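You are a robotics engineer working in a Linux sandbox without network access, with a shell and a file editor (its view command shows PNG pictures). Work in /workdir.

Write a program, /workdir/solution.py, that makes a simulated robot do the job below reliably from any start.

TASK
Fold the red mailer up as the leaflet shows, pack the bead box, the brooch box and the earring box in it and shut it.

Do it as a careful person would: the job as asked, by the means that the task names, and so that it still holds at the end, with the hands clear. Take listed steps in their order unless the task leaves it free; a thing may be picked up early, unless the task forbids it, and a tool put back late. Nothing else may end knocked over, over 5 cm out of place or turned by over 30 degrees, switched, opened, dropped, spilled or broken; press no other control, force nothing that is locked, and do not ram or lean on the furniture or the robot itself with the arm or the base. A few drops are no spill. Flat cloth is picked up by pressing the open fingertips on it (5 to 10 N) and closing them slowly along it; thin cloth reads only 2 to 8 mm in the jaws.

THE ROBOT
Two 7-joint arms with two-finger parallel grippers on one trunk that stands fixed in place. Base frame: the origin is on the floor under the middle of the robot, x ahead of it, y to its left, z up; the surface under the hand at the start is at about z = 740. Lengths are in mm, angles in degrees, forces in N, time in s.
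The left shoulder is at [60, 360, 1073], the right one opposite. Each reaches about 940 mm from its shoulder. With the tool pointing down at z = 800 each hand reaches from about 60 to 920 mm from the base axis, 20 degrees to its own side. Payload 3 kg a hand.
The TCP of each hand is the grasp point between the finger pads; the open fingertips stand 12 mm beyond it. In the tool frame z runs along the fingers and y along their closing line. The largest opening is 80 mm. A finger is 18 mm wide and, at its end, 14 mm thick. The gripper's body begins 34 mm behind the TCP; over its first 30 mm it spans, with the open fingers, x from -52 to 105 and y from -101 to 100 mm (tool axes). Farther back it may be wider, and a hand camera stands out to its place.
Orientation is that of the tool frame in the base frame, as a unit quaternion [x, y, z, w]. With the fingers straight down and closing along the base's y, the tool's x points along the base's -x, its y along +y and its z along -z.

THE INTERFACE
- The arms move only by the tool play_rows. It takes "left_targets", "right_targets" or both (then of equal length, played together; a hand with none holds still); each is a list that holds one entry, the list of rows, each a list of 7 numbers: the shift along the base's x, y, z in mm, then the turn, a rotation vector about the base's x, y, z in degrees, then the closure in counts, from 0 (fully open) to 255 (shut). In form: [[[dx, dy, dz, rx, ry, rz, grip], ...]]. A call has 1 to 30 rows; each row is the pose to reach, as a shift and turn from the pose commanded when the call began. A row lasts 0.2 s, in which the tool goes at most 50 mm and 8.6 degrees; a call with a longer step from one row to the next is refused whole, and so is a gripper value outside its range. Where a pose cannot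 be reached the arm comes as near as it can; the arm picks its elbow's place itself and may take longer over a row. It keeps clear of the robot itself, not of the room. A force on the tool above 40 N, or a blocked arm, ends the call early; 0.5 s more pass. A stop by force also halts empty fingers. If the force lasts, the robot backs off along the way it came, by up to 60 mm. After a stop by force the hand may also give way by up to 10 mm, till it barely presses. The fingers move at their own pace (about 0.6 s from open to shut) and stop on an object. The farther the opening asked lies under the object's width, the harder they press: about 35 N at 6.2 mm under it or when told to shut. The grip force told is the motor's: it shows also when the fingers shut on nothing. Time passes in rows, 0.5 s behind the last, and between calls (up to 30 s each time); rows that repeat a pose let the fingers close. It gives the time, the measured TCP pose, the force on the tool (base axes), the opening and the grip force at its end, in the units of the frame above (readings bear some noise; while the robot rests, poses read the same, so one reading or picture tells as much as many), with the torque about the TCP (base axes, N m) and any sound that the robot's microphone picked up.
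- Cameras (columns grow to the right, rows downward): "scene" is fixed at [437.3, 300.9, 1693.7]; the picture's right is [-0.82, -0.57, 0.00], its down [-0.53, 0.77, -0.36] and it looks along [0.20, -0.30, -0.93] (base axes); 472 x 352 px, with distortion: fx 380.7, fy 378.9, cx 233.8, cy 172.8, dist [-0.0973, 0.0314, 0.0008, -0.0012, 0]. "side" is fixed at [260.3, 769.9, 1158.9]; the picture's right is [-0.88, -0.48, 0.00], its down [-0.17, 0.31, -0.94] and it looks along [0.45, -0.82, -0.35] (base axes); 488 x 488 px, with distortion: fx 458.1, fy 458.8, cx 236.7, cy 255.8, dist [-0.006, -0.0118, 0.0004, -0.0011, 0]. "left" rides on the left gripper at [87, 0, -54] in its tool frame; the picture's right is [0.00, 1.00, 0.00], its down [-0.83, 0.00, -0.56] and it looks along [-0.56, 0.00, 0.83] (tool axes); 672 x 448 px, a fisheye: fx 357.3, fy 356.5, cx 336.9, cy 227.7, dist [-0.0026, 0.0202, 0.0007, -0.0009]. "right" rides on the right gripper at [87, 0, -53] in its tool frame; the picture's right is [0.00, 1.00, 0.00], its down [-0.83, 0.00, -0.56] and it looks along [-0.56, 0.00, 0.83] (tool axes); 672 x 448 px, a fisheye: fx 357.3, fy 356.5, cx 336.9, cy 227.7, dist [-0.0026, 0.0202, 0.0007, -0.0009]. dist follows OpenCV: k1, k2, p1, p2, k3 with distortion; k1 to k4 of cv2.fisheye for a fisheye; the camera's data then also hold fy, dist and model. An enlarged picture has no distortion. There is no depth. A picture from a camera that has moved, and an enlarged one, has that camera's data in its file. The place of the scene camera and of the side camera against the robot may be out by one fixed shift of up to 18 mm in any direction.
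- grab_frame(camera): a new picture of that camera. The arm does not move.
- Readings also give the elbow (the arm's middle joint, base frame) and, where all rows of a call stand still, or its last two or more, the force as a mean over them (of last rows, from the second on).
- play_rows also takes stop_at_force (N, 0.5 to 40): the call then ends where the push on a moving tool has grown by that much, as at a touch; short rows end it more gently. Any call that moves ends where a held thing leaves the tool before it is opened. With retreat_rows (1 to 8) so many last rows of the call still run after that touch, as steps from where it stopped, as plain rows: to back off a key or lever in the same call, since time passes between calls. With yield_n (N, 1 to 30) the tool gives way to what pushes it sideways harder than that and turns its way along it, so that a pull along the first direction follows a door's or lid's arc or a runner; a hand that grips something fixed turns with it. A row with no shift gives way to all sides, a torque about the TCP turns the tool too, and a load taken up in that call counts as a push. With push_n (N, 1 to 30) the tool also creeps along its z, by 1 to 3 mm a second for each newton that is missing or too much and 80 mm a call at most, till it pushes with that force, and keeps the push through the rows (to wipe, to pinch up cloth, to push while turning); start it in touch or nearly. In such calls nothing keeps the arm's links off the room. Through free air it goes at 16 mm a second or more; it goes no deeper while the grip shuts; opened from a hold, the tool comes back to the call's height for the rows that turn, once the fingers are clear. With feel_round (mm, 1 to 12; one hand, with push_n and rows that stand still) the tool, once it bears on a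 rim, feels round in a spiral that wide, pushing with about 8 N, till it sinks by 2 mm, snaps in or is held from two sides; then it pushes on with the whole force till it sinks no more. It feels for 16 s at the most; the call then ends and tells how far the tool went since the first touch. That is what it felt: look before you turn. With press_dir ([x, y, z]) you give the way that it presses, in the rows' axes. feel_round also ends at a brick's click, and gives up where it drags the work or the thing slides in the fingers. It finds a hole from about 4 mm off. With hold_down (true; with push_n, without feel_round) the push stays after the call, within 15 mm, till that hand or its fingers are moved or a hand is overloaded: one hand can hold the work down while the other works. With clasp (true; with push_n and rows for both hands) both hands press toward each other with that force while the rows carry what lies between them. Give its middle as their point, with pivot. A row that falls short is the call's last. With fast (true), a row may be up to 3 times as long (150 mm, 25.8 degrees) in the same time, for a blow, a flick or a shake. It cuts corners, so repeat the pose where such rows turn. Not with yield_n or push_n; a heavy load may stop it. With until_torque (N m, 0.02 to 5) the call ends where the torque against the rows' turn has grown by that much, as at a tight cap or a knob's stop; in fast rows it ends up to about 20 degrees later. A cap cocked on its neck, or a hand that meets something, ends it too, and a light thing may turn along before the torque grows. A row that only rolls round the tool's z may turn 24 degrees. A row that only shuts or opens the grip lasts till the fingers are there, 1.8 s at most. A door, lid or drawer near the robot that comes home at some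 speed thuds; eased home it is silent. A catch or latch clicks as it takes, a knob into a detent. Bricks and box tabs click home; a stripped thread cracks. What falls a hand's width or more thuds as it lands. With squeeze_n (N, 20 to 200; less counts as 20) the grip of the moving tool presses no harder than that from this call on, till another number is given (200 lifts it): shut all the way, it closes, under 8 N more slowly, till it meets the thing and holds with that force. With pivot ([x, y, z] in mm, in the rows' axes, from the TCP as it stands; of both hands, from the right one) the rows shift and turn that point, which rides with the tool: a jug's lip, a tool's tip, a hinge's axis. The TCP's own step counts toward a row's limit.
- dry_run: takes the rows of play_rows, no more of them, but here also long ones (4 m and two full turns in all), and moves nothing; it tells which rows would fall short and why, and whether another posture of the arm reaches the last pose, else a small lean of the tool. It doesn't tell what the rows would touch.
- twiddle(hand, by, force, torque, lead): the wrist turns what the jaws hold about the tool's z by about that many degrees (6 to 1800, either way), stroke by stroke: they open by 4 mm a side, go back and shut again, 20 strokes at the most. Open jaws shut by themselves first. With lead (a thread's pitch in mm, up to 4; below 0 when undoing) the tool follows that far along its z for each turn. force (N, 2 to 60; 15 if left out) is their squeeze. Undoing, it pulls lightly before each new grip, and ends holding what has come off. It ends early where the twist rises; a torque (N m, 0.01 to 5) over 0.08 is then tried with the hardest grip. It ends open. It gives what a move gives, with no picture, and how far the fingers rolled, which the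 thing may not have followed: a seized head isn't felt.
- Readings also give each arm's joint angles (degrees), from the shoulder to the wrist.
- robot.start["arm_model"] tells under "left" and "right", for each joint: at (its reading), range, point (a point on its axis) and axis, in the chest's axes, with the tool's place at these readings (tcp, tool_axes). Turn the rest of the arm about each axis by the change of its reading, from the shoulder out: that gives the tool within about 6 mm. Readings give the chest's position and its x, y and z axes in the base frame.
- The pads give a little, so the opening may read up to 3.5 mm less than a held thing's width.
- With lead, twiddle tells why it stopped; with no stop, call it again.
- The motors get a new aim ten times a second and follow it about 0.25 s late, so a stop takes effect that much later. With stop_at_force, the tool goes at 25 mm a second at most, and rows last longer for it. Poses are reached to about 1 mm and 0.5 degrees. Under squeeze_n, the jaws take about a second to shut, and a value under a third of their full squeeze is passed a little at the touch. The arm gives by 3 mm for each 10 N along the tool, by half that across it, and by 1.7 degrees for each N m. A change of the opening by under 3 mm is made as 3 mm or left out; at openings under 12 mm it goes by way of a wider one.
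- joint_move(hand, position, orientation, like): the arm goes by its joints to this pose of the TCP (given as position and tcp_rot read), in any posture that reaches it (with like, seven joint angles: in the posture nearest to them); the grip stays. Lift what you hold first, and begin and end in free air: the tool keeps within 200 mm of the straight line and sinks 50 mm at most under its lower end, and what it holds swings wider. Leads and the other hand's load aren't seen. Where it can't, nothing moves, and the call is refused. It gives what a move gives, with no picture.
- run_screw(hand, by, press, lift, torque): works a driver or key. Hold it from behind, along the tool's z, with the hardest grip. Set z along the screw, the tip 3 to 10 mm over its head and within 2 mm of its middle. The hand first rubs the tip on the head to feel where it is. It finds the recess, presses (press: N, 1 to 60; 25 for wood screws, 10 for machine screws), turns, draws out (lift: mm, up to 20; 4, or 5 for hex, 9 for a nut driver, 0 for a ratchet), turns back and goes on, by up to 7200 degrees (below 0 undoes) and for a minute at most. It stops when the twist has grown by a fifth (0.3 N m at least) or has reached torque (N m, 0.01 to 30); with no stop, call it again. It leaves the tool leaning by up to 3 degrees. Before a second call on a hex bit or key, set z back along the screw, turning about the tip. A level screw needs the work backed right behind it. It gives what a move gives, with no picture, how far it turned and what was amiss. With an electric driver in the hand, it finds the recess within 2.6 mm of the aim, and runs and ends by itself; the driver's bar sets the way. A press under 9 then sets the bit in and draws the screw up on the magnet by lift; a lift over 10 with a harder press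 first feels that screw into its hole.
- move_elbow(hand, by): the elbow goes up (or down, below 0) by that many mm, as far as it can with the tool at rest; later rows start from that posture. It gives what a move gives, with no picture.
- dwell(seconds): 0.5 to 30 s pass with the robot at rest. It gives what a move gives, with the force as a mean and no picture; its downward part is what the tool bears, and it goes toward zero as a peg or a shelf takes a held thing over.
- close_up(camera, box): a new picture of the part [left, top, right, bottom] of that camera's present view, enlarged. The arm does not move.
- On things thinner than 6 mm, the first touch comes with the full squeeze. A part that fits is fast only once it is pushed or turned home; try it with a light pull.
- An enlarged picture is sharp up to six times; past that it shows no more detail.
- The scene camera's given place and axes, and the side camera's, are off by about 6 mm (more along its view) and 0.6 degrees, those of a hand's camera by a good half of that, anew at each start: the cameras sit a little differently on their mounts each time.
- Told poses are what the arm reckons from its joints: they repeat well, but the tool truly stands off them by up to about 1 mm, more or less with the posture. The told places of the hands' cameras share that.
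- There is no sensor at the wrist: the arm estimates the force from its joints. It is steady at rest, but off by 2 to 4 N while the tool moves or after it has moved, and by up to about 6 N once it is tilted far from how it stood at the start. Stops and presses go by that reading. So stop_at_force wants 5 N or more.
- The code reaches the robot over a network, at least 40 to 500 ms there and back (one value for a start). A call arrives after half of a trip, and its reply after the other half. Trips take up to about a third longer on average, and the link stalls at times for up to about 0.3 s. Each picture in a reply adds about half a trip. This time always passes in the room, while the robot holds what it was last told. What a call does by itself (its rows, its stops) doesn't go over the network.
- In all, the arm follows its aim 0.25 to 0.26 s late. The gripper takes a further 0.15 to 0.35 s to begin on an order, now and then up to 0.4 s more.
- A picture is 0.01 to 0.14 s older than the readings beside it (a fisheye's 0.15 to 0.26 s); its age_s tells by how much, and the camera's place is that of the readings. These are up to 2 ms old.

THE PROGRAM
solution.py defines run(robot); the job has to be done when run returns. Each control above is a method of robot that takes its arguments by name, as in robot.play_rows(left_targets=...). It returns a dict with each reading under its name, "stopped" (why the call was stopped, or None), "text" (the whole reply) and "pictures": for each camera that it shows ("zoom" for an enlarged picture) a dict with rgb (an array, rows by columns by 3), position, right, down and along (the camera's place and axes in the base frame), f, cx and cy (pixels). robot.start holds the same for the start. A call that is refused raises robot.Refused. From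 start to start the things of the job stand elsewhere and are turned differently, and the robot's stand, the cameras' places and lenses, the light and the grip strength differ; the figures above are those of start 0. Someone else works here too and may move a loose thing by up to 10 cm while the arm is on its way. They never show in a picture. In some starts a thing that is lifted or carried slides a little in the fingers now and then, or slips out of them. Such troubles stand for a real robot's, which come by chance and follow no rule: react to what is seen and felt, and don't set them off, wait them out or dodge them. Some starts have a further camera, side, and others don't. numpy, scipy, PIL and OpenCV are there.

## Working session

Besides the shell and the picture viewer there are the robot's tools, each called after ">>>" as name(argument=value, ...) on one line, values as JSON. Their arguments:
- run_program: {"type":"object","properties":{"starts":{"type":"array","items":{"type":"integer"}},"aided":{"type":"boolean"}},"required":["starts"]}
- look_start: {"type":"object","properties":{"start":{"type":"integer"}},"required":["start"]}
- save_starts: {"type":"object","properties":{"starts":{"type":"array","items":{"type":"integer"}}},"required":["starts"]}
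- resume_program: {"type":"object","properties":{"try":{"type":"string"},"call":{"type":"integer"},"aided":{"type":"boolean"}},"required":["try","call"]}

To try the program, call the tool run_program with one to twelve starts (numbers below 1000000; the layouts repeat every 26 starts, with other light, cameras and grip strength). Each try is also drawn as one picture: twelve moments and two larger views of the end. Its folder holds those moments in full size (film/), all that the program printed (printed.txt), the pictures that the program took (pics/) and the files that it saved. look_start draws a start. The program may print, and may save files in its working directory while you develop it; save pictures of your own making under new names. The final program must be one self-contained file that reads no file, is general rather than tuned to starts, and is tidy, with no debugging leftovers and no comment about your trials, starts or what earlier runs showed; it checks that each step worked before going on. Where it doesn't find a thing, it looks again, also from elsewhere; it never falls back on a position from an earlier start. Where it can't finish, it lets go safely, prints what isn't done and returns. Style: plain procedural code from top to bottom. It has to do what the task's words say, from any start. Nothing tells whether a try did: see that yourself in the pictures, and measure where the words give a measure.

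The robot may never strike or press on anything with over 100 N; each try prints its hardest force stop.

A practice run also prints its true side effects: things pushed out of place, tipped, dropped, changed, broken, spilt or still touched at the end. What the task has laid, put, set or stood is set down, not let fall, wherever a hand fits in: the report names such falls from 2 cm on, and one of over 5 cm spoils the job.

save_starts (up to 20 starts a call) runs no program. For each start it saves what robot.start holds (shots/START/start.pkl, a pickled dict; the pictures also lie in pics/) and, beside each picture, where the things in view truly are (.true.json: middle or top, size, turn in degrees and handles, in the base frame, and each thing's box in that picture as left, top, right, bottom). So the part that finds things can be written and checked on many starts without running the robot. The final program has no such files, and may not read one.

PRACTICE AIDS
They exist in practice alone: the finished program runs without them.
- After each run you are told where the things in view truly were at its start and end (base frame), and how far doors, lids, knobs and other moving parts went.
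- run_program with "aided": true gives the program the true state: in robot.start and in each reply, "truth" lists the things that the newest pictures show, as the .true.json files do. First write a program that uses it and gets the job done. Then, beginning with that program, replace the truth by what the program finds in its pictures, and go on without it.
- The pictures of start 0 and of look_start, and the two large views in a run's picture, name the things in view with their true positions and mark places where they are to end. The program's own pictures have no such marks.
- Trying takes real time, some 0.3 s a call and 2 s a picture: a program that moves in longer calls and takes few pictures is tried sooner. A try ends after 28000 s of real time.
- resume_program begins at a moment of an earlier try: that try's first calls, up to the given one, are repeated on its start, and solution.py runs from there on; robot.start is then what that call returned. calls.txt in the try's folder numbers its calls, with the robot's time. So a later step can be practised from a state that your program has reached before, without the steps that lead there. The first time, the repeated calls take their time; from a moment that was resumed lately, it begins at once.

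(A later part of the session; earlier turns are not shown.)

View /workdir/v/top.png

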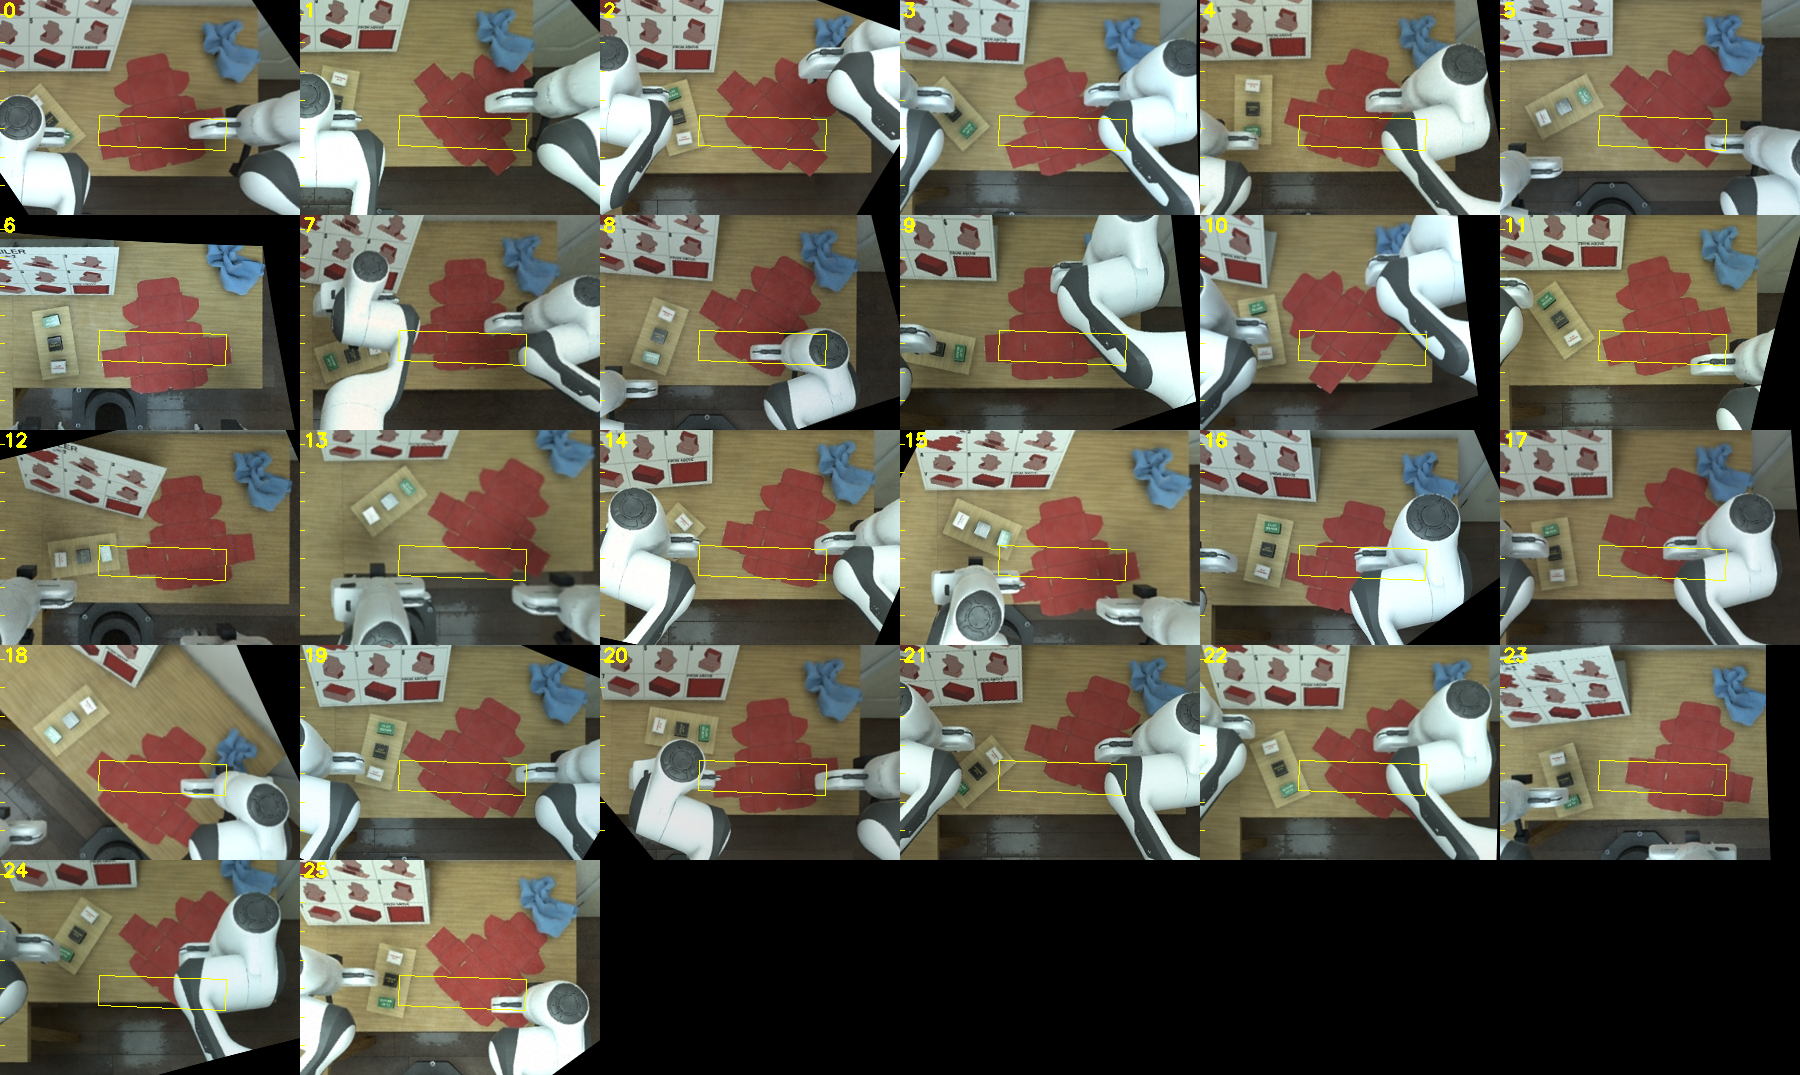

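```bash
cd /workdir/dev; ls; wc -l lib0.py lib1.py u1.py sim.py kin.py; cat lib0.py lib1.py
```

```text
A.pkl
B.pkl
e1.py
e2.py
e3.py
e4.py
e5.py
e6.py
e7.py
e8.py
kin.py
l1.py
l10.py
l2.py
l3.py
l4.py
l4b.py
l5.py
l6.py
l7.py
l8.py
l9.py
last.sh
lib0.py
lib1.py
mk.sh
s1.py
s2.py
s3.py
sim.py
t.py
t1.py
t2.py
t3.py
t4.py
t5.py
top.py
u1.py
u1_good026.py
   89 lib0.py
   44 lib1.py
  208 u1.py
  170 sim.py
   50 kin.py
  561 total
import numpy as np, cv2, json, pickle
from scipy.spatial.transform import Rotation as Rot
A=np.array
def log(*a):
    with open('log.txt','a') as f: print(*a,file=f)
TABLE=740.0
S={'robot':None,'cmd':{},'grip':{},'last':None}
def unit(v):
    v=A(v,float); return v/np.linalg.norm(v)
def rz(a): return Rot.from_euler('z',a,degrees=True).as_matrix()
def rv(axis,a): return Rot.from_rotvec(unit(axis)*np.radians(a)).as_matrix()
def frame(z,x):
    z=unit(z); x=A(x,float); x=unit(x-z*(x@z)); return np.column_stack([x,np.cross(z,x),z])
DOWN=frame([0,0,-1],[-1,0,0])
def measured(h,r=None):
    r=r or S['last']
    return A(r[h+'_position'],float),Rot.from_quat(r[h+'_tcp_rot']).as_matrix()
def init(robot):
    S['robot']=robot; r=robot.start
    if 'left_position' not in r: r=robot.dwell(seconds=0.5)
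    S['last']=r
    for h in('left','right'):
        S['cmd'][h]=measured(h); S['grip'][h]=r[h+'_grip_width']
def counts(w): return float(np.clip(round(255*(1-w/80.0)),0,255))
def split(R,mid=0):
    """an orientation as a lean (rotation vector) after a roll about the vertical"""
    z=R[:,2]; ax=np.cross([0,0,-1.],z); lean=ax/(np.linalg.norm(ax)+1e-12)*np.arccos(np.clip(-z[2],-1,1))
    x=Rot.from_rotvec(-lean).apply(R[:,0]); roll=np.degrees(np.arctan2(-x[1],-x[0]))
    return lean,(roll-mid+180)%360-180+mid
def interp(p0,R0,p1,R1,n,mid=0):
    (l0,r0),(l1,r1)=split(R0,mid),split(R1,mid)
    return [(p0+(p1-p0)*t,Rot.from_rotvec(l0+(l1-l0)*t).as_matrix()@rz(r0+(r1-r0)*t)@DOWN) for t in np.arange(1,n+1)/n]
def nsteps(p0,R0,p1,R1,step,rstep,mid=0):
    (l0,r0),(l1,r1)=split(R0,mid),split(R1,mid)
    turn=np.degrees(np.linalg.norm(l1-l0))*0.75+abs(r1-r0)
    turn=max(turn,np.degrees(Rot.from_matrix(R1@R0.T).magnitude()))
    return max(1,int(np.ceil(max(np.linalg.norm(p1-p0)/step,turn/rstep)-1e-6)))
def play(paths,**kw):
    """paths: hand -> list of (p,R,width)"""
    n=max(len(v) for v in paths.values())
    paths={h:v+[v[-1]]*(n-len(v)) for h,v in paths.items()}
    for i in range(0,n,30):
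        args={}
        for h,v in paths.items():
            p0,R0=S['cmd'][h]
            args[h+'_targets']=[[[*map(float,p-p0),*map(float,np.degrees(Rot.from_matrix(R@R0.T).as_rotvec())),counts(w)] for p,R,w in v[i:i+30]]]
        r=S['robot'].play_rows(**args,**kw); S['last']=r
        for h,v in paths.items():
            p,R,w=v[i:i+30][-1]; S['cmd'][h]=(p,R); S['grip'][h]=w
        extra=[l for l in r['text'].split('\n') if not l.startswith(('clock','left_','right_','chest','left joints','right joints','stops so far'))]
        if extra and 'as much as was asked' not in extra[0]: log('  !',r['clock'],' '.join(extra)[:260])
        for h in paths:
            e=np.linalg.norm(measured(h)[0]-S['cmd'][h][0])
            if e>12 and not r['stopped']: log('  ! off',h,round(e,1)); S['cmd'][h]=measured(h)
        if r['stopped'] or 'push_n' in kw or 'yield_n' in kw:
            for h in paths: S['cmd'][h]=measured(h)
            if r['stopped']: break
    return r
def path(h,pts,step=40,rstep=8):
    p0,R0=S['cmd'][h]; w=S['grip'][h]; out=[]; mid=45 if h=='left' else -45
    for q in pts:
        p1=p0 if q[0] is None else A(q[0],float)
        R1=R0 if len(q)<2 or q[1] is None else q[1]
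        w1=w if len(q)<3 or q[2] is None else q[2]
        n=nsteps(p0,R0,p1,R1,step,rstep,mid)
        out+=[(p,R,w+(w1-w)*(k+1)/n) for k,(p,R) in enumerate(interp(p0,R0,p1,R1,n,mid))]; w=w1
        p0,R0=p1,R1
    return out
def go(h,p=None,R=None,w=None,step=40,rstep=8,**kw):
    return play({h:path(h,[(p,R,w)],step,rstep)},**kw)
def via(h,pts,step=40,rstep=8,**kw):
    return play({h:path(h,pts,step,rstep)},**kw)
def project(c,P):
    d=A(P,float).reshape(-1,3)-c['position']
    x,y,z=d@c['right'],d@c['down'],d@c['along']
    m=c.get('model')
    if m=='fisheye':
        r=np.hypot(x,y)+1e-9; t=np.arctan2(r,z); k=c['dist']
        s=t*(1+k[0]*t**2+k[1]*t**4+k[2]*t**6+k[3]*t**8)/r
        u,v=x*s,y*s
    else:
        u,v=x/z,y/z
        if m=='radial':
            k=c['dist']; r2=np.minimum(u*u+v*v,2); s=1+k[0]*r2+k[1]*r2**2+k[4]*r2**3
            u,v=u*s+2*k[2]*u*v+k[3]*(r2+2*u*u),v*s+k[2]*(r2+2*v*v)+2*k[3]*u*v
    return np.column_stack([c['f']*u+c['cx'],c.get('fy',c['f'])*v+c['cy']])
def truth(r=None):
    return {t['name'].replace('red mailer ',''):t for t in (r or S['last']).get('truth',[])}
def save(name,obj): pickle.dump(obj,open(name+'.pkl','wb'))
M={}
def set_mailer(c,yaw): M['c']=A([c[0],c[1],TABLE]); M['R']=rz(yaw)
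def mailer_truth(r=None):
    m=truth(r)['red mailer']; set_mailer(m['centre'],m['yaw'])
def W(p): return M['c']+M['R']@A(p,float)
def Minv(p): return M['R'].T@(A(p,float)-M['c'])
def tip(p,z,x,off=(0,0,12)):
    """TCP pose that puts the tool point off at p (mailer frame)"""
    R=M['R']@frame(z,x); return W(p)-R@A(off,float),R
SH={'front wall':'F','back wall':'B','lid':'lid','tuck flap':'tuck'}
for s,S_ in(('left','L'),('right','R')):
    for n,k in(('front ear','fe'),('back ear','be'),('outer wall','o'),('wall top','t'),('inner wall','i'),('lid wing','w')): SH[s+' '+n]=S_+k
def st(tag='',r=None,hands=('left','right')):
    r=r or S['last']; T=truth(r); o=f"{tag} t{r['clock']:.0f} "
    for h in hands:
        p,R=measured(h,r)
        o+=f"{h[0]}:{','.join(f'{x:.0f}' for x in Minv(p+R[:,2]*12))} F{','.join(f'{x:.0f}' for x in M['R'].T@A(r[h+'_ft_force']))} w{r[h+'_grip_width']:.0f} "
    if 'red mailer' in T:
        m=T['red mailer']; o+=f" M{','.join(f'{x:.0f}' for x in Minv(m['centre']))} y{m['yaw']:.0f} "
    o+=' '.join(f"{k}={T[n]['now']:.0f}" for n,k in SH.items() if n in T and abs(T[n]['now'])>3.5)
    if S.get('q'): o+=' q'+' '.join(str(np.round(r.get(h+'_joint angles',[0])).astype(int).tolist()).replace(' ','') for h in hands)
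    log(o)
def snap(cam='scene',p=(0,0,30),rad=170):
    robot=S['robot']; c=S['cams'][cam] if cam in('scene','side') else robot.grab_frame(camera=cam)['pictures'][cam]
    q=W(p); x,y=project(c,q)[0]; d=c['f']*rad/np.linalg.norm(q-c['position']); H,Wd=c['rgb'].shape[:2]
    r=robot.close_up(camera=cam,box=[int(max(0,x-d)),int(max(0,y-d)),int(min(Wd,x+d)),int(min(H,y+d))])
    S['last']={**S['last'],'truth':r.get('truth',[])}
    return r
def cams(robot):
    S['cams']={k:robot.grab_frame(camera=k)['pictures'][k] for k in('scene','side')}
def touch(h,d,f=6,step=3):
    p,R=S['cmd'][h]
    return go(h,p+A(d,float),step=step,stop_at_force=f)
def press(h,n=12,rows=6):
    p,R=S['cmd'][h]
    return play({h:[(p,R,S['grip'][h])]*rows},push_n=n,hold_down=True)
def sd(a): return np.sin(np.radians(a))
def cd(a): return np.cos(np.radians(a))
def Fm(h): return M['R'].T@A(S['last'][h+'_ft_force'])
def ang(k):
    T=truth()
    for n,kk in SH.items():
        if kk==k and n in T: return T[n]['now']
def dwell(s): S['last']=S['robot'].dwell(seconds=s)
```

```bash
cd /workdir/dev; cat u1.py
```

```text
CARD=2.7
U,V,H=np.eye(3)
SIDE={1:'right',-1:'left'}
def sync():
    T=truth(); m=T.get('red mailer')
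    if m is None: snap(); T=truth(); m=T['red mailer']
    src=[[0,0]]; dst=[m['centre'][:2]]
    for n,p in(('front wall',(0,-51.5)),('back wall',(0,51.5)),('left outer wall',(-88.3,0)),('right outer wall',(88.3,0))):
        if n in T: src.append(p); dst.append(T[n]['pivot'][:2])
    src=A(src,float); dst=A(dst,float); a=src-src.mean(0); b=dst-dst.mean(0)
    yaw=m['yaw']
    if len(src)>=4:
        y2=np.degrees(np.arctan2((a[:,0]*b[:,1]-a[:,1]*b[:,0]).sum(),(a*b).sum())); yaw=yaw+np.clip((y2-yaw+180)%360-180,-0.5,0.5)
    c=dst.mean(0)-rz(yaw)[:2,:2]@src.mean(0); set_mailer(c,yaw)
def look(): snap(); sync()
def shot(tag,**k):
    if hasattr(type(S['robot']),'shot'): S['robot'].shot(tag,**k)
    elif S.get('pics'): snap('side')
def fingers(p,z,x,side=None,w=0,face=0):
    """pose with the tip (or the face of the finger on that side) at p"""
    R=frame(z,x); off=A([0,0,12.])
    if side is not None: off[1]=np.sign(R[:,1]@A(side,float))*(w/2+face)
    return tip(p,z,x,off)
def aside(s,pitch,yaw=0):
    """tool axes for a hand that comes from side s, pitched down, yawed toward the front"""
    d=-s*U*cd(yaw)-V*sd(yaw)
    return d*cd(pitch)-H*sd(pitch),d*sd(pitch)+H*cd(pitch)
def std(p,w=0,lean=None,side=None,face=0):
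    """hand from above, jaws along u, camera to the front; lean: (toward u, toward v) of the hand, degrees"""
    lu,lv=lean or (0,0); z=-unit([np.tan(np.radians(lu)),np.tan(np.radians(lv)),1])
    return fingers(p,z,-V,side,w,face)
def transit(h,p,R,w=None,high=150):
    p0,R0=S['cmd'][h]; top=TABLE+high
    if h in S.setdefault('stale',set()):
        go(h,A([p0[0],p0[1],max(p0[2]+10,top)])); S['cmd'][h]=measured(h); S['stale'].discard(h); p0,R0=S['cmd'][h]
    via(h,[(A([p0[0],p0[1],max(p0[2],top)]),R0),(A([p[0],p[1],max(p[2],top)]),R,w),(p,R)])
def crease(a,r,u,off=0,f=1):
    """point off behind the front (f=-1) or back wall at angle a, r from its crease"""
    return A([u,f*(51.5+r*cd(a)+off*sd(a)),CARD/2+r*sd(a)-off*cd(a)])
def hold(h,uv,z,x,w,n=25,top=CARD,high=150):
    z=unit(z); p=A([uv[0],uv[1],top+7*np.hypot(z[0],z[1])])
    transit(h,*fingers(p+H*30,z,x),w,high); f0=Fm(h)[2]; go(h,*fingers(p+H*2,z,x),step=10); give=0.15*(-H+z*(-z@H)); asked=0
    for k in range(4):
        asked+=0.9*(n-(Fm(h)[2]-f0)); go(h,*fingers(p+give*asked,z,x),step=2)
        if Fm(h)[2]-f0>n-4: break
    st('hold',hands=[h])
def hold_side(s,n=28): hold(SIDE[s],(s*182,0),*aside(s,52),76,n)
def release(h,up=90,out=(0,0,0)):
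    p,R=measured(h); via(h,[(p+H*4,R)],step=3); go(h,p+H*up+M['R']@A(out,float))
def park(s): transit(SIDE[s],*std([s*260,-20,200]),None,200)
def lift_front():
    hold('right',(50,62),*aside(1,55),80)
    at=lambda v,h:fingers([-35,v,h],-H,-U,V,80,14)
    transit('left',*at(-124,6),80); via('left',[at(-124,0.2),at(-119,0.2)],step=2); f0=Fm('left')
    for k in range(14):
        go('left',*at(-118+k,0.2))
        if (f0-Fm('left'))@V>6: break
    st(f'felt{k}',hands=['left']); v0=-118+k
    via('left',[at(v0+63*(1-cd(t))+t/60,0.2+62*sd(t)) for t in(2,4,7,10,15,20,27,34,41,48,55,62,68)],step=7); st('arc',hands=['left'])
    dwell(4)
    via('left',[at(-100,52),at(-125,55),at(-125,100)],step=20); st('rest')
def grip_front(s,a,u,r=40,lean=0):
    """pose of the hand from side s that holds the front wall at angle a"""
    down=V*cd(a)-H*sd(a)
    return fingers(crease(a,r,u,0,-1),down*cd(lean)-s*U*sd(lean),s*U)
def pinch_front(s,a,u,lean=0,high=150):
    h=SIDE[s]; transit(h,*grip_front(s,a,u,85,lean),56,high); go(h,*grip_front(s,a,u,40,lean),step=15); go(h,w=0); st('pinched',hands=[h])
def heaved(pose,up,roll):
    """that pose after the mailer is raised and rolled (right side up) about its middle"""
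    Q=rv(M['R']@-V,roll); return M['c']+Q@(pose[0]-M['c'])+H*up,Q@pose[1]
def swung(pose,b):
    """that pose after the base is swung up by b about the back wall's crease"""
    Q=rv(M['R']@-U,b); c=W([0,51.5,CARD/2]); return c+Q@(pose[0]-c),Q@pose[1]
def carry(c,yaw,a=58,u=-35):
    pinch_front(-1,a,u,18,110); release('right',120,(130,0,0)); p,R=S['cmd']['left']; go('left',p+H*12,step=15)
    set_mailer(c,yaw); p,R=grip_front(-1,a,u,40,18); via('left',[(p+H*12,R),(p,R)],step=15,rstep=4); st('carried',hands=['left'])
def raise_back(c,yaw,u=-35):
    hold('right',(62,152),*aside(1,52),76,20); shot('hold')
    at=lambda b:swung(grip_front(-1,np.interp(b,(0,30,84),(58,40,22)),u,40,18),b)
    via('left',[at(b) for b in(6,12,20,30,40,50,60,72,84)],step=12,rstep=5); st('swung'); shot('swung'); dwell(7)
    via('left',[at(b) for b in(70,58,48)],step=12,rstep=5); release('right',30,(150,0,0)); st('let go')
    set_mailer(c,yaw)
    via('left',[(p+H*3,R) for p,R in(at(b) for b in(35,22,10,0))]+[grip_front(-1,b,u,40,18) for b in(58,75,90)],step=12,rstep=5); dwell(3); st('F90',hands=['left'])
    via('left',[grip_front(-1,b,u,40,18) for b in(75,58)],step=12,rstep=5); go('left',w=40); go('left',*grip_front(-1,58,u,100,18)); st('B rest',hands=['left'])
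def bear(h,n):
    f0=Fm(h)[2]-3; p,R=S['cmd'][h]; down=0
    for k in range(5):
        down+=np.clip(0.45*(n-(Fm(h)[2]-f0)),0,5); go(h,p-H*down,step=2); st(f'down{down:.0f}',hands=[h])
        if Fm(h)[2]-f0>n-2: break
    dwell(8); st('held',hands=[h])
def overfold_back(rest=46,u=15):
    h='right'
    def edge(a): return std(crease(a,220+0.3*(a-rest),u,1.4)+V*9-H*24,0,(10,0))
    def at(a,r,lean): return std(crease(a,r,u,1.4)+A([0,6.5*sd(a-lean),-2*cd(a)]),0,(10,lean))
    p,R=edge(rest); transit(h,p+M['R']@V*22,R,0,215)
    via(h,[edge(a) for a in np.linspace(rest,72,6)]+[at(a,200,l) for a,l in((85,0),(100,0),(115,5),(128,12),(139,20))],step=14); st('B over',hands=[h]); shot('B over')
    via(h,[at(a,r,22) for a,r in((137,150),(134,100),(132,60),(134,46),(139,46))],step=12); st('slid',hands=[h])
    bear(h,15); shot('B pushed')
    via(h,[at(a,r,l) for a,r,l in((134,60,22),(134,150,22),(130,205,12),(110,205,0),(90,205,0),(72,205,0),(72,250,0))],step=25); st('B rest',hands=[h])
def overfold_front(rest=50,u=30):
    h='right'; ln=(12,-5)
    edge=lambda a:std(crease(a,63,u,1.4,-1)-V*9-H*19,0,ln)
    at=lambda a,r:std(crease(a,r,u,1.4,-1)+A([0,-6.5*sd(a),-2*cd(a)]),0,ln)
    via(h,[std([u,-40,260],0,ln)]); transit(h,*std([u,-128,18],0,ln),0,high=120)
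    via(h,[edge(a) for a in(rest,60,72,85)]+[at(a,44) for a in(100,112,125,138)],step=10); st('F over',hands=[h])
    bear(h,15); shot('F over')
    via(h,[at(115,50),at(80,55),std([u,-100,90],0,ln)],step=25); st('F rest',hands=[h])
def ears(s,a=85,hh=30,pitch=24,low=14):
    h=SIDE[s]; wall=51.5+hh*cd(a)
    def one(f,e,extra=0,d=45):
        off=1.4+extra; p=[s*(85+d*cd(e)+off*sd(e)),f*(52.5-d*sd(e)+off*cd(e)),low]
        if f<0: return (*fingers(p,*aside(s,40),V,0,14),0)
        w=np.interp(e,(0,75),(70,30)); return (*fingers(p,*aside(s,40),V,w),w)
    def both(e,d,outer):
        u=85+d*cd(e)+1.4*sd(e); w=2*(wall-d*sd(e)+1.4*cd(e))-28*outer
        return (*fingers([s*u,0,hh],*aside(s,pitch)),w)
    out=M['R']@U*s
    for f,deep in((1,72),(-1,78)):
        p,R,w=one(f,0,10)
        if f>0: transit(h,p+out*50,R,w,110)
        via(h,[(p+out*50,R,w),(p,R,w)],step=30); via(h,[one(f,e) for e in np.linspace(0,deep,6)],step=6); st('ear',hands=[h]); shot('ear'); dwell(2)
        p,R,w=one(f,25,4); via(h,[one(f,deep-25,2),(p,R,w),(p+out*45,R,w)],step=15); st('rest',hands=[h])
    via(h,[(*fingers([s*155,0,hh],*aside(s,pitch)),76),(*fingers([s*117,0,hh],*aside(s,pitch)),76)],step=15); st('ears',hands=[h]); shot('ears')
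    via(h,[both(e,40,0) for e in(35,45,55,65,75,90)]+[both(e,26,1) for e in(105,120,135)],step=5); st('both',hands=[h]); shot('both'); dwell(8)
    via(h,[both(110,26,1),(*fingers([s*150,0,hh+10],*aside(s,pitch)),20)],step=15); st('ears rest',hands=[h])
def nudge(s,deep=89):
    h=SIDE[s]; at=lambda a,r=198:std(crease(a,r,s*45,1.4)+V*9,0,(s*25,0))
    transit(h,*at(62,205),0,260); via(h,[at(a) for a in(70,80,deep)],step=14); st('nudged',hands=[h]); shot('nudge')
    via(h,[at(80),at(78,245)],step=14); st('B up',hands=[h])
def raise_flap(s,a=85):
    h,g=SIDE[s],SIDE[-s]; u=-s*60
    at=lambda t,r=105:fingers([s*(88.3+r*cd(t)+5*sd(t)),-30,1.35+r*sd(t)-7*cd(t)],*aside(s,np.interp(t,(25,45,90),(32,20,25))))
    pinch_front(-s,a,u,24); transit(h,*fingers([s*262,-30,45],*aside(s,32)),0)
    p,R=grip_front(-s,90,u,40,24); go(g,p,R,step=8,rstep=5); st('F90',hands=[g])
    go(g,*heaved((p,R),38,s*11),step=15,rstep=4); st('heaved',hands=[g])
    go(h,*at(27,108),step=20); shot('under'); go(g,p,R,step=8,rstep=3); st('on shelf')
    via(h,[at(t) for t in(35,45,60,75,85,93)],step=14); st('flap up'); shot('flap up')
def roll(s,v=-14):
    h=SIDE[s]; V2=((-90,10),); dwell(5)
    at=lambda t,r=105:fingers([s*(88.3+r*cd(t)+5*sd(t)),-30,1.35+r*sd(t)-7*cd(t)],*aside(s,25))
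    via(h,[at(70),at(48,115),at(42,165)],step=25); st('flap rest',hands=[h])
    if s>0: nudge(s); p,R=S['cmd'][h]; go(h,*std([s*200,v,260],0,(s*25,0)))
    push=lambda u,hh,w,l:(*std([s*u,v,hh],w,(s*l,0),-s*U,14),w)
    pad=lambda u,hh,w,l:(*std([s*u,v,hh],w,(s*l,0),s*U,0),w)
    transit(h,*push(200,70,0,45)[:2],0,high=150)
    for q in(push(165,75,0,45),push(130,92,10,45),push(105,100,30,45),push(86,102,50,45),push(66,96,55,45),pad(94,50,52,45),pad(90.5,46,50,35),pad(90.5,46,46,18),pad(90.5,46,44,0),pad(90.5,25,40,0)):
        via(h,[q],step=10,rstep=5); st('roll',hands=[h]); shot('roll',views=V2)
    seat(s)
def seat(s,v=-14):
    h=SIDE[s]; pad=lambda hh,w:(*std([s*90.6,v,hh],w,(0,0),s*U,0),w)
    for w,hh in((30,22),(26,17.5),(20,17.5),(15,17.5),(10,17.5),(6,17.5),(14,19),(14,15)):
        r=via(h,[pad(hh,w)]*2,step=3); snap('side'); st(f'w{w}',hands=[h])
        if 'click' in r['text']: break
def unclamp(s,v=-14):
    h=SIDE[s]; go(h,*std([s*85,v,25]),30); via(h,[std([s*85,v,76]),std([s*180,v,100],0,(s*25,0))]); st('rolled')
def unpinch(s):
    h=SIDE[s]; go(h,w=36); go(h,*grip_front(s,90,s*60,120,24)); st('free')

TOP=65.7; HINGE=64.4
def hold_wall(s,n=28):
    h=SIDE[s]; ax=aside(s,8); at=lambda u,hh:fingers([s*u,0,TOP+9+hh],*ax)
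    transit(h,*at(135,6),56,130); go(h,*at(82,4),step=12); f0=Fm(h)[2]; asked=0
    for k in range(4):
        asked+=0.9*(n-(Fm(h)[2]-f0)); go(h,*at(82,-0.15*asked),step=2)
        if Fm(h)[2]-f0>n-4: break
    st('hold',hands=[h])
def off_wall(s): release(SIDE[s],2,(s*80,0,0))
def lid_v(hh):
    snap('scene',(0,50,100)); b=ang('B') or 89; a=ang('lid') or 0; return 51.5+63*cd(b)+(hh-HINGE)*cd(b+a)
def fold_wing(s,hh=128,gap=10):
    h=SIDE[s]; ax=aside(s,6); vl=lid_v(hh)
    def push(e,extra=0,d=43):
        off=1.4+extra; return (*fingers([s*(77+d*cd(e)+off*sd(e)),vl-d*sd(e)+off*cd(e),hh],*ax,-V,0,14),0)
    def jaws(u,front,rear): return (*fingers([s*u,vl+(rear-front)/2,hh],*ax),front+rear)
    p,R,w=push(0,14); out=M['R']@U*s
    transit(h,p+out*45,R,0,130); via(h,[(p,R,w)],step=20)
    via(h,[push(e) for e in(0,10,20,32,45,60,75,90)],step=6); st('wing',hands=[h]); shot('wing')
    via(h,[jaws(78.5,34,24)]*3+[jaws(70,34,20),jaws(64,34,8),jaws(55,32,3),jaws(48,24,1.4),jaws(45,gap-1.4,1.4),jaws(45,gap-1.4,1.4)],step=5); st('wing shut',hands=[h]); shot('wing shut'); dwell(8)
    via(h,[jaws(48,24,4),jaws(55,34,8),jaws(85,34,8),jaws(150,34,8)],step=12); st('wing rest',hands=[h])
def on_tuck(a,t,r,off=0):
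    """point r along the tuck and off outside it, lid at a, tuck at t"""
    return A([0,51.5-99.4*sd(a)-r*sd(a+t)+off*cd(a+t),HINGE+99.4*cd(a)+r*cd(a+t)+off*sd(a+t)])
def crease_tuck(s=1,u=46,deep=80):
    h=SIDE[s]; dv=lid_v(190)-51.5; at=lambda t,back=0:fingers(on_tuck(0,t,31+back*cd(55))+V*dv+U*s*(u+back*sd(55)),(V*sd(t)-H*cd(t))*cd(55)-s*U*sd(55),H*cd(t)-V*sd(t))
    transit(h,*at(0,55),64,240); go(h,*at(0),step=15); go(h,w=0); st('tuck pinched',hands=[h])
    via(h,[at(t) for t in np.linspace(10,deep,8)],step=8,rstep=5); st('tuck bent',hands=[h]); shot('tuck'); dwell(4)
    via(h,[at(t) for t in(70,60,50,44)],step=8,rstep=5); go(h,w=30); go(h,*at(44,60)); st('tuck rest',hands=[h])
def shut(s=1,u=0):
    h=SIDE[s]; V2=((-20,12),); dv=lid_v(164)-51.5; hinge=A([0,51.5,HINGE])
    def span(P,lean,w):
        j=V*cd(lean)+H*sd(lean); return (*fingers(P+j*w/2+U*s*u,V*sd(lean)-H*cd(lean),s*U),w)
    def at(a,t,lean,gap=0,r=35):
        P=on_tuck(a,t,r,1.4); n=V*cd(a)+H*sd(a)
        return span(P,lean,(1.4+gap-(P-hinge)@n)/cd(a-lean))
    transit(h,*span(A([0,31+dv,222]),0,64)[:2],64,240)
    seq=[span(A([0,v+dv*k,hh]),0,64) for v,k,hh in((31,1,198),(20.5,1,181),(17.5,0.9,165),(18,0.7,155))]+[at(5,112,0,12),at(15,115,4,2),at(30,115,10),at(45,115,16),at(55,114,20),at(63,112,20)]
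    for k,q in enumerate(seq): via(h,[q],step=7); snap(); st(f'k{k}',hands=[h]); shot(f'k{k}',views=V2)
    def lid_at(a,rl,low,w):
        Q=hinge+rl*(H*cd(a)-V*sd(a))+1.4*(V*cd(a)+H*sd(a)); lean=np.degrees(np.arcsin((Q[2]-low)/w))
        return span(Q-w*(V*cd(lean)+H*sd(lean)),lean,w)
    for q in(lid_at(67,53,72,60),lid_at(75,55,70,62),lid_at(83,58,68,62)):
        via(h,[q],step=5); snap(); st('in',hands=[h]); shot('in',views=V2)
    off_wall(-s)
    for hh in(67,65):
        via(h,[span(A([0,-66,hh]),0,62)],step=3); snap(); st('down',hands=[h]); shot('down',views=V2)
    dwell(4); via(h,[span(A([0,-66,72]),0,62)],step=3); snap(); st('eased'); via(h,[span(A([0,-66,150]),0,62)]); dwell(3); snap(); st('shut'); shot('shut',views=V2)
def leave_front(s):
    h=SIDE[s]; go(h,w=30); p,R=grip_front(s,90,s*60,74,24); via(h,[(p,R),(p+M['R']@A([s*30,-70,10]),R)]); st('free')
```

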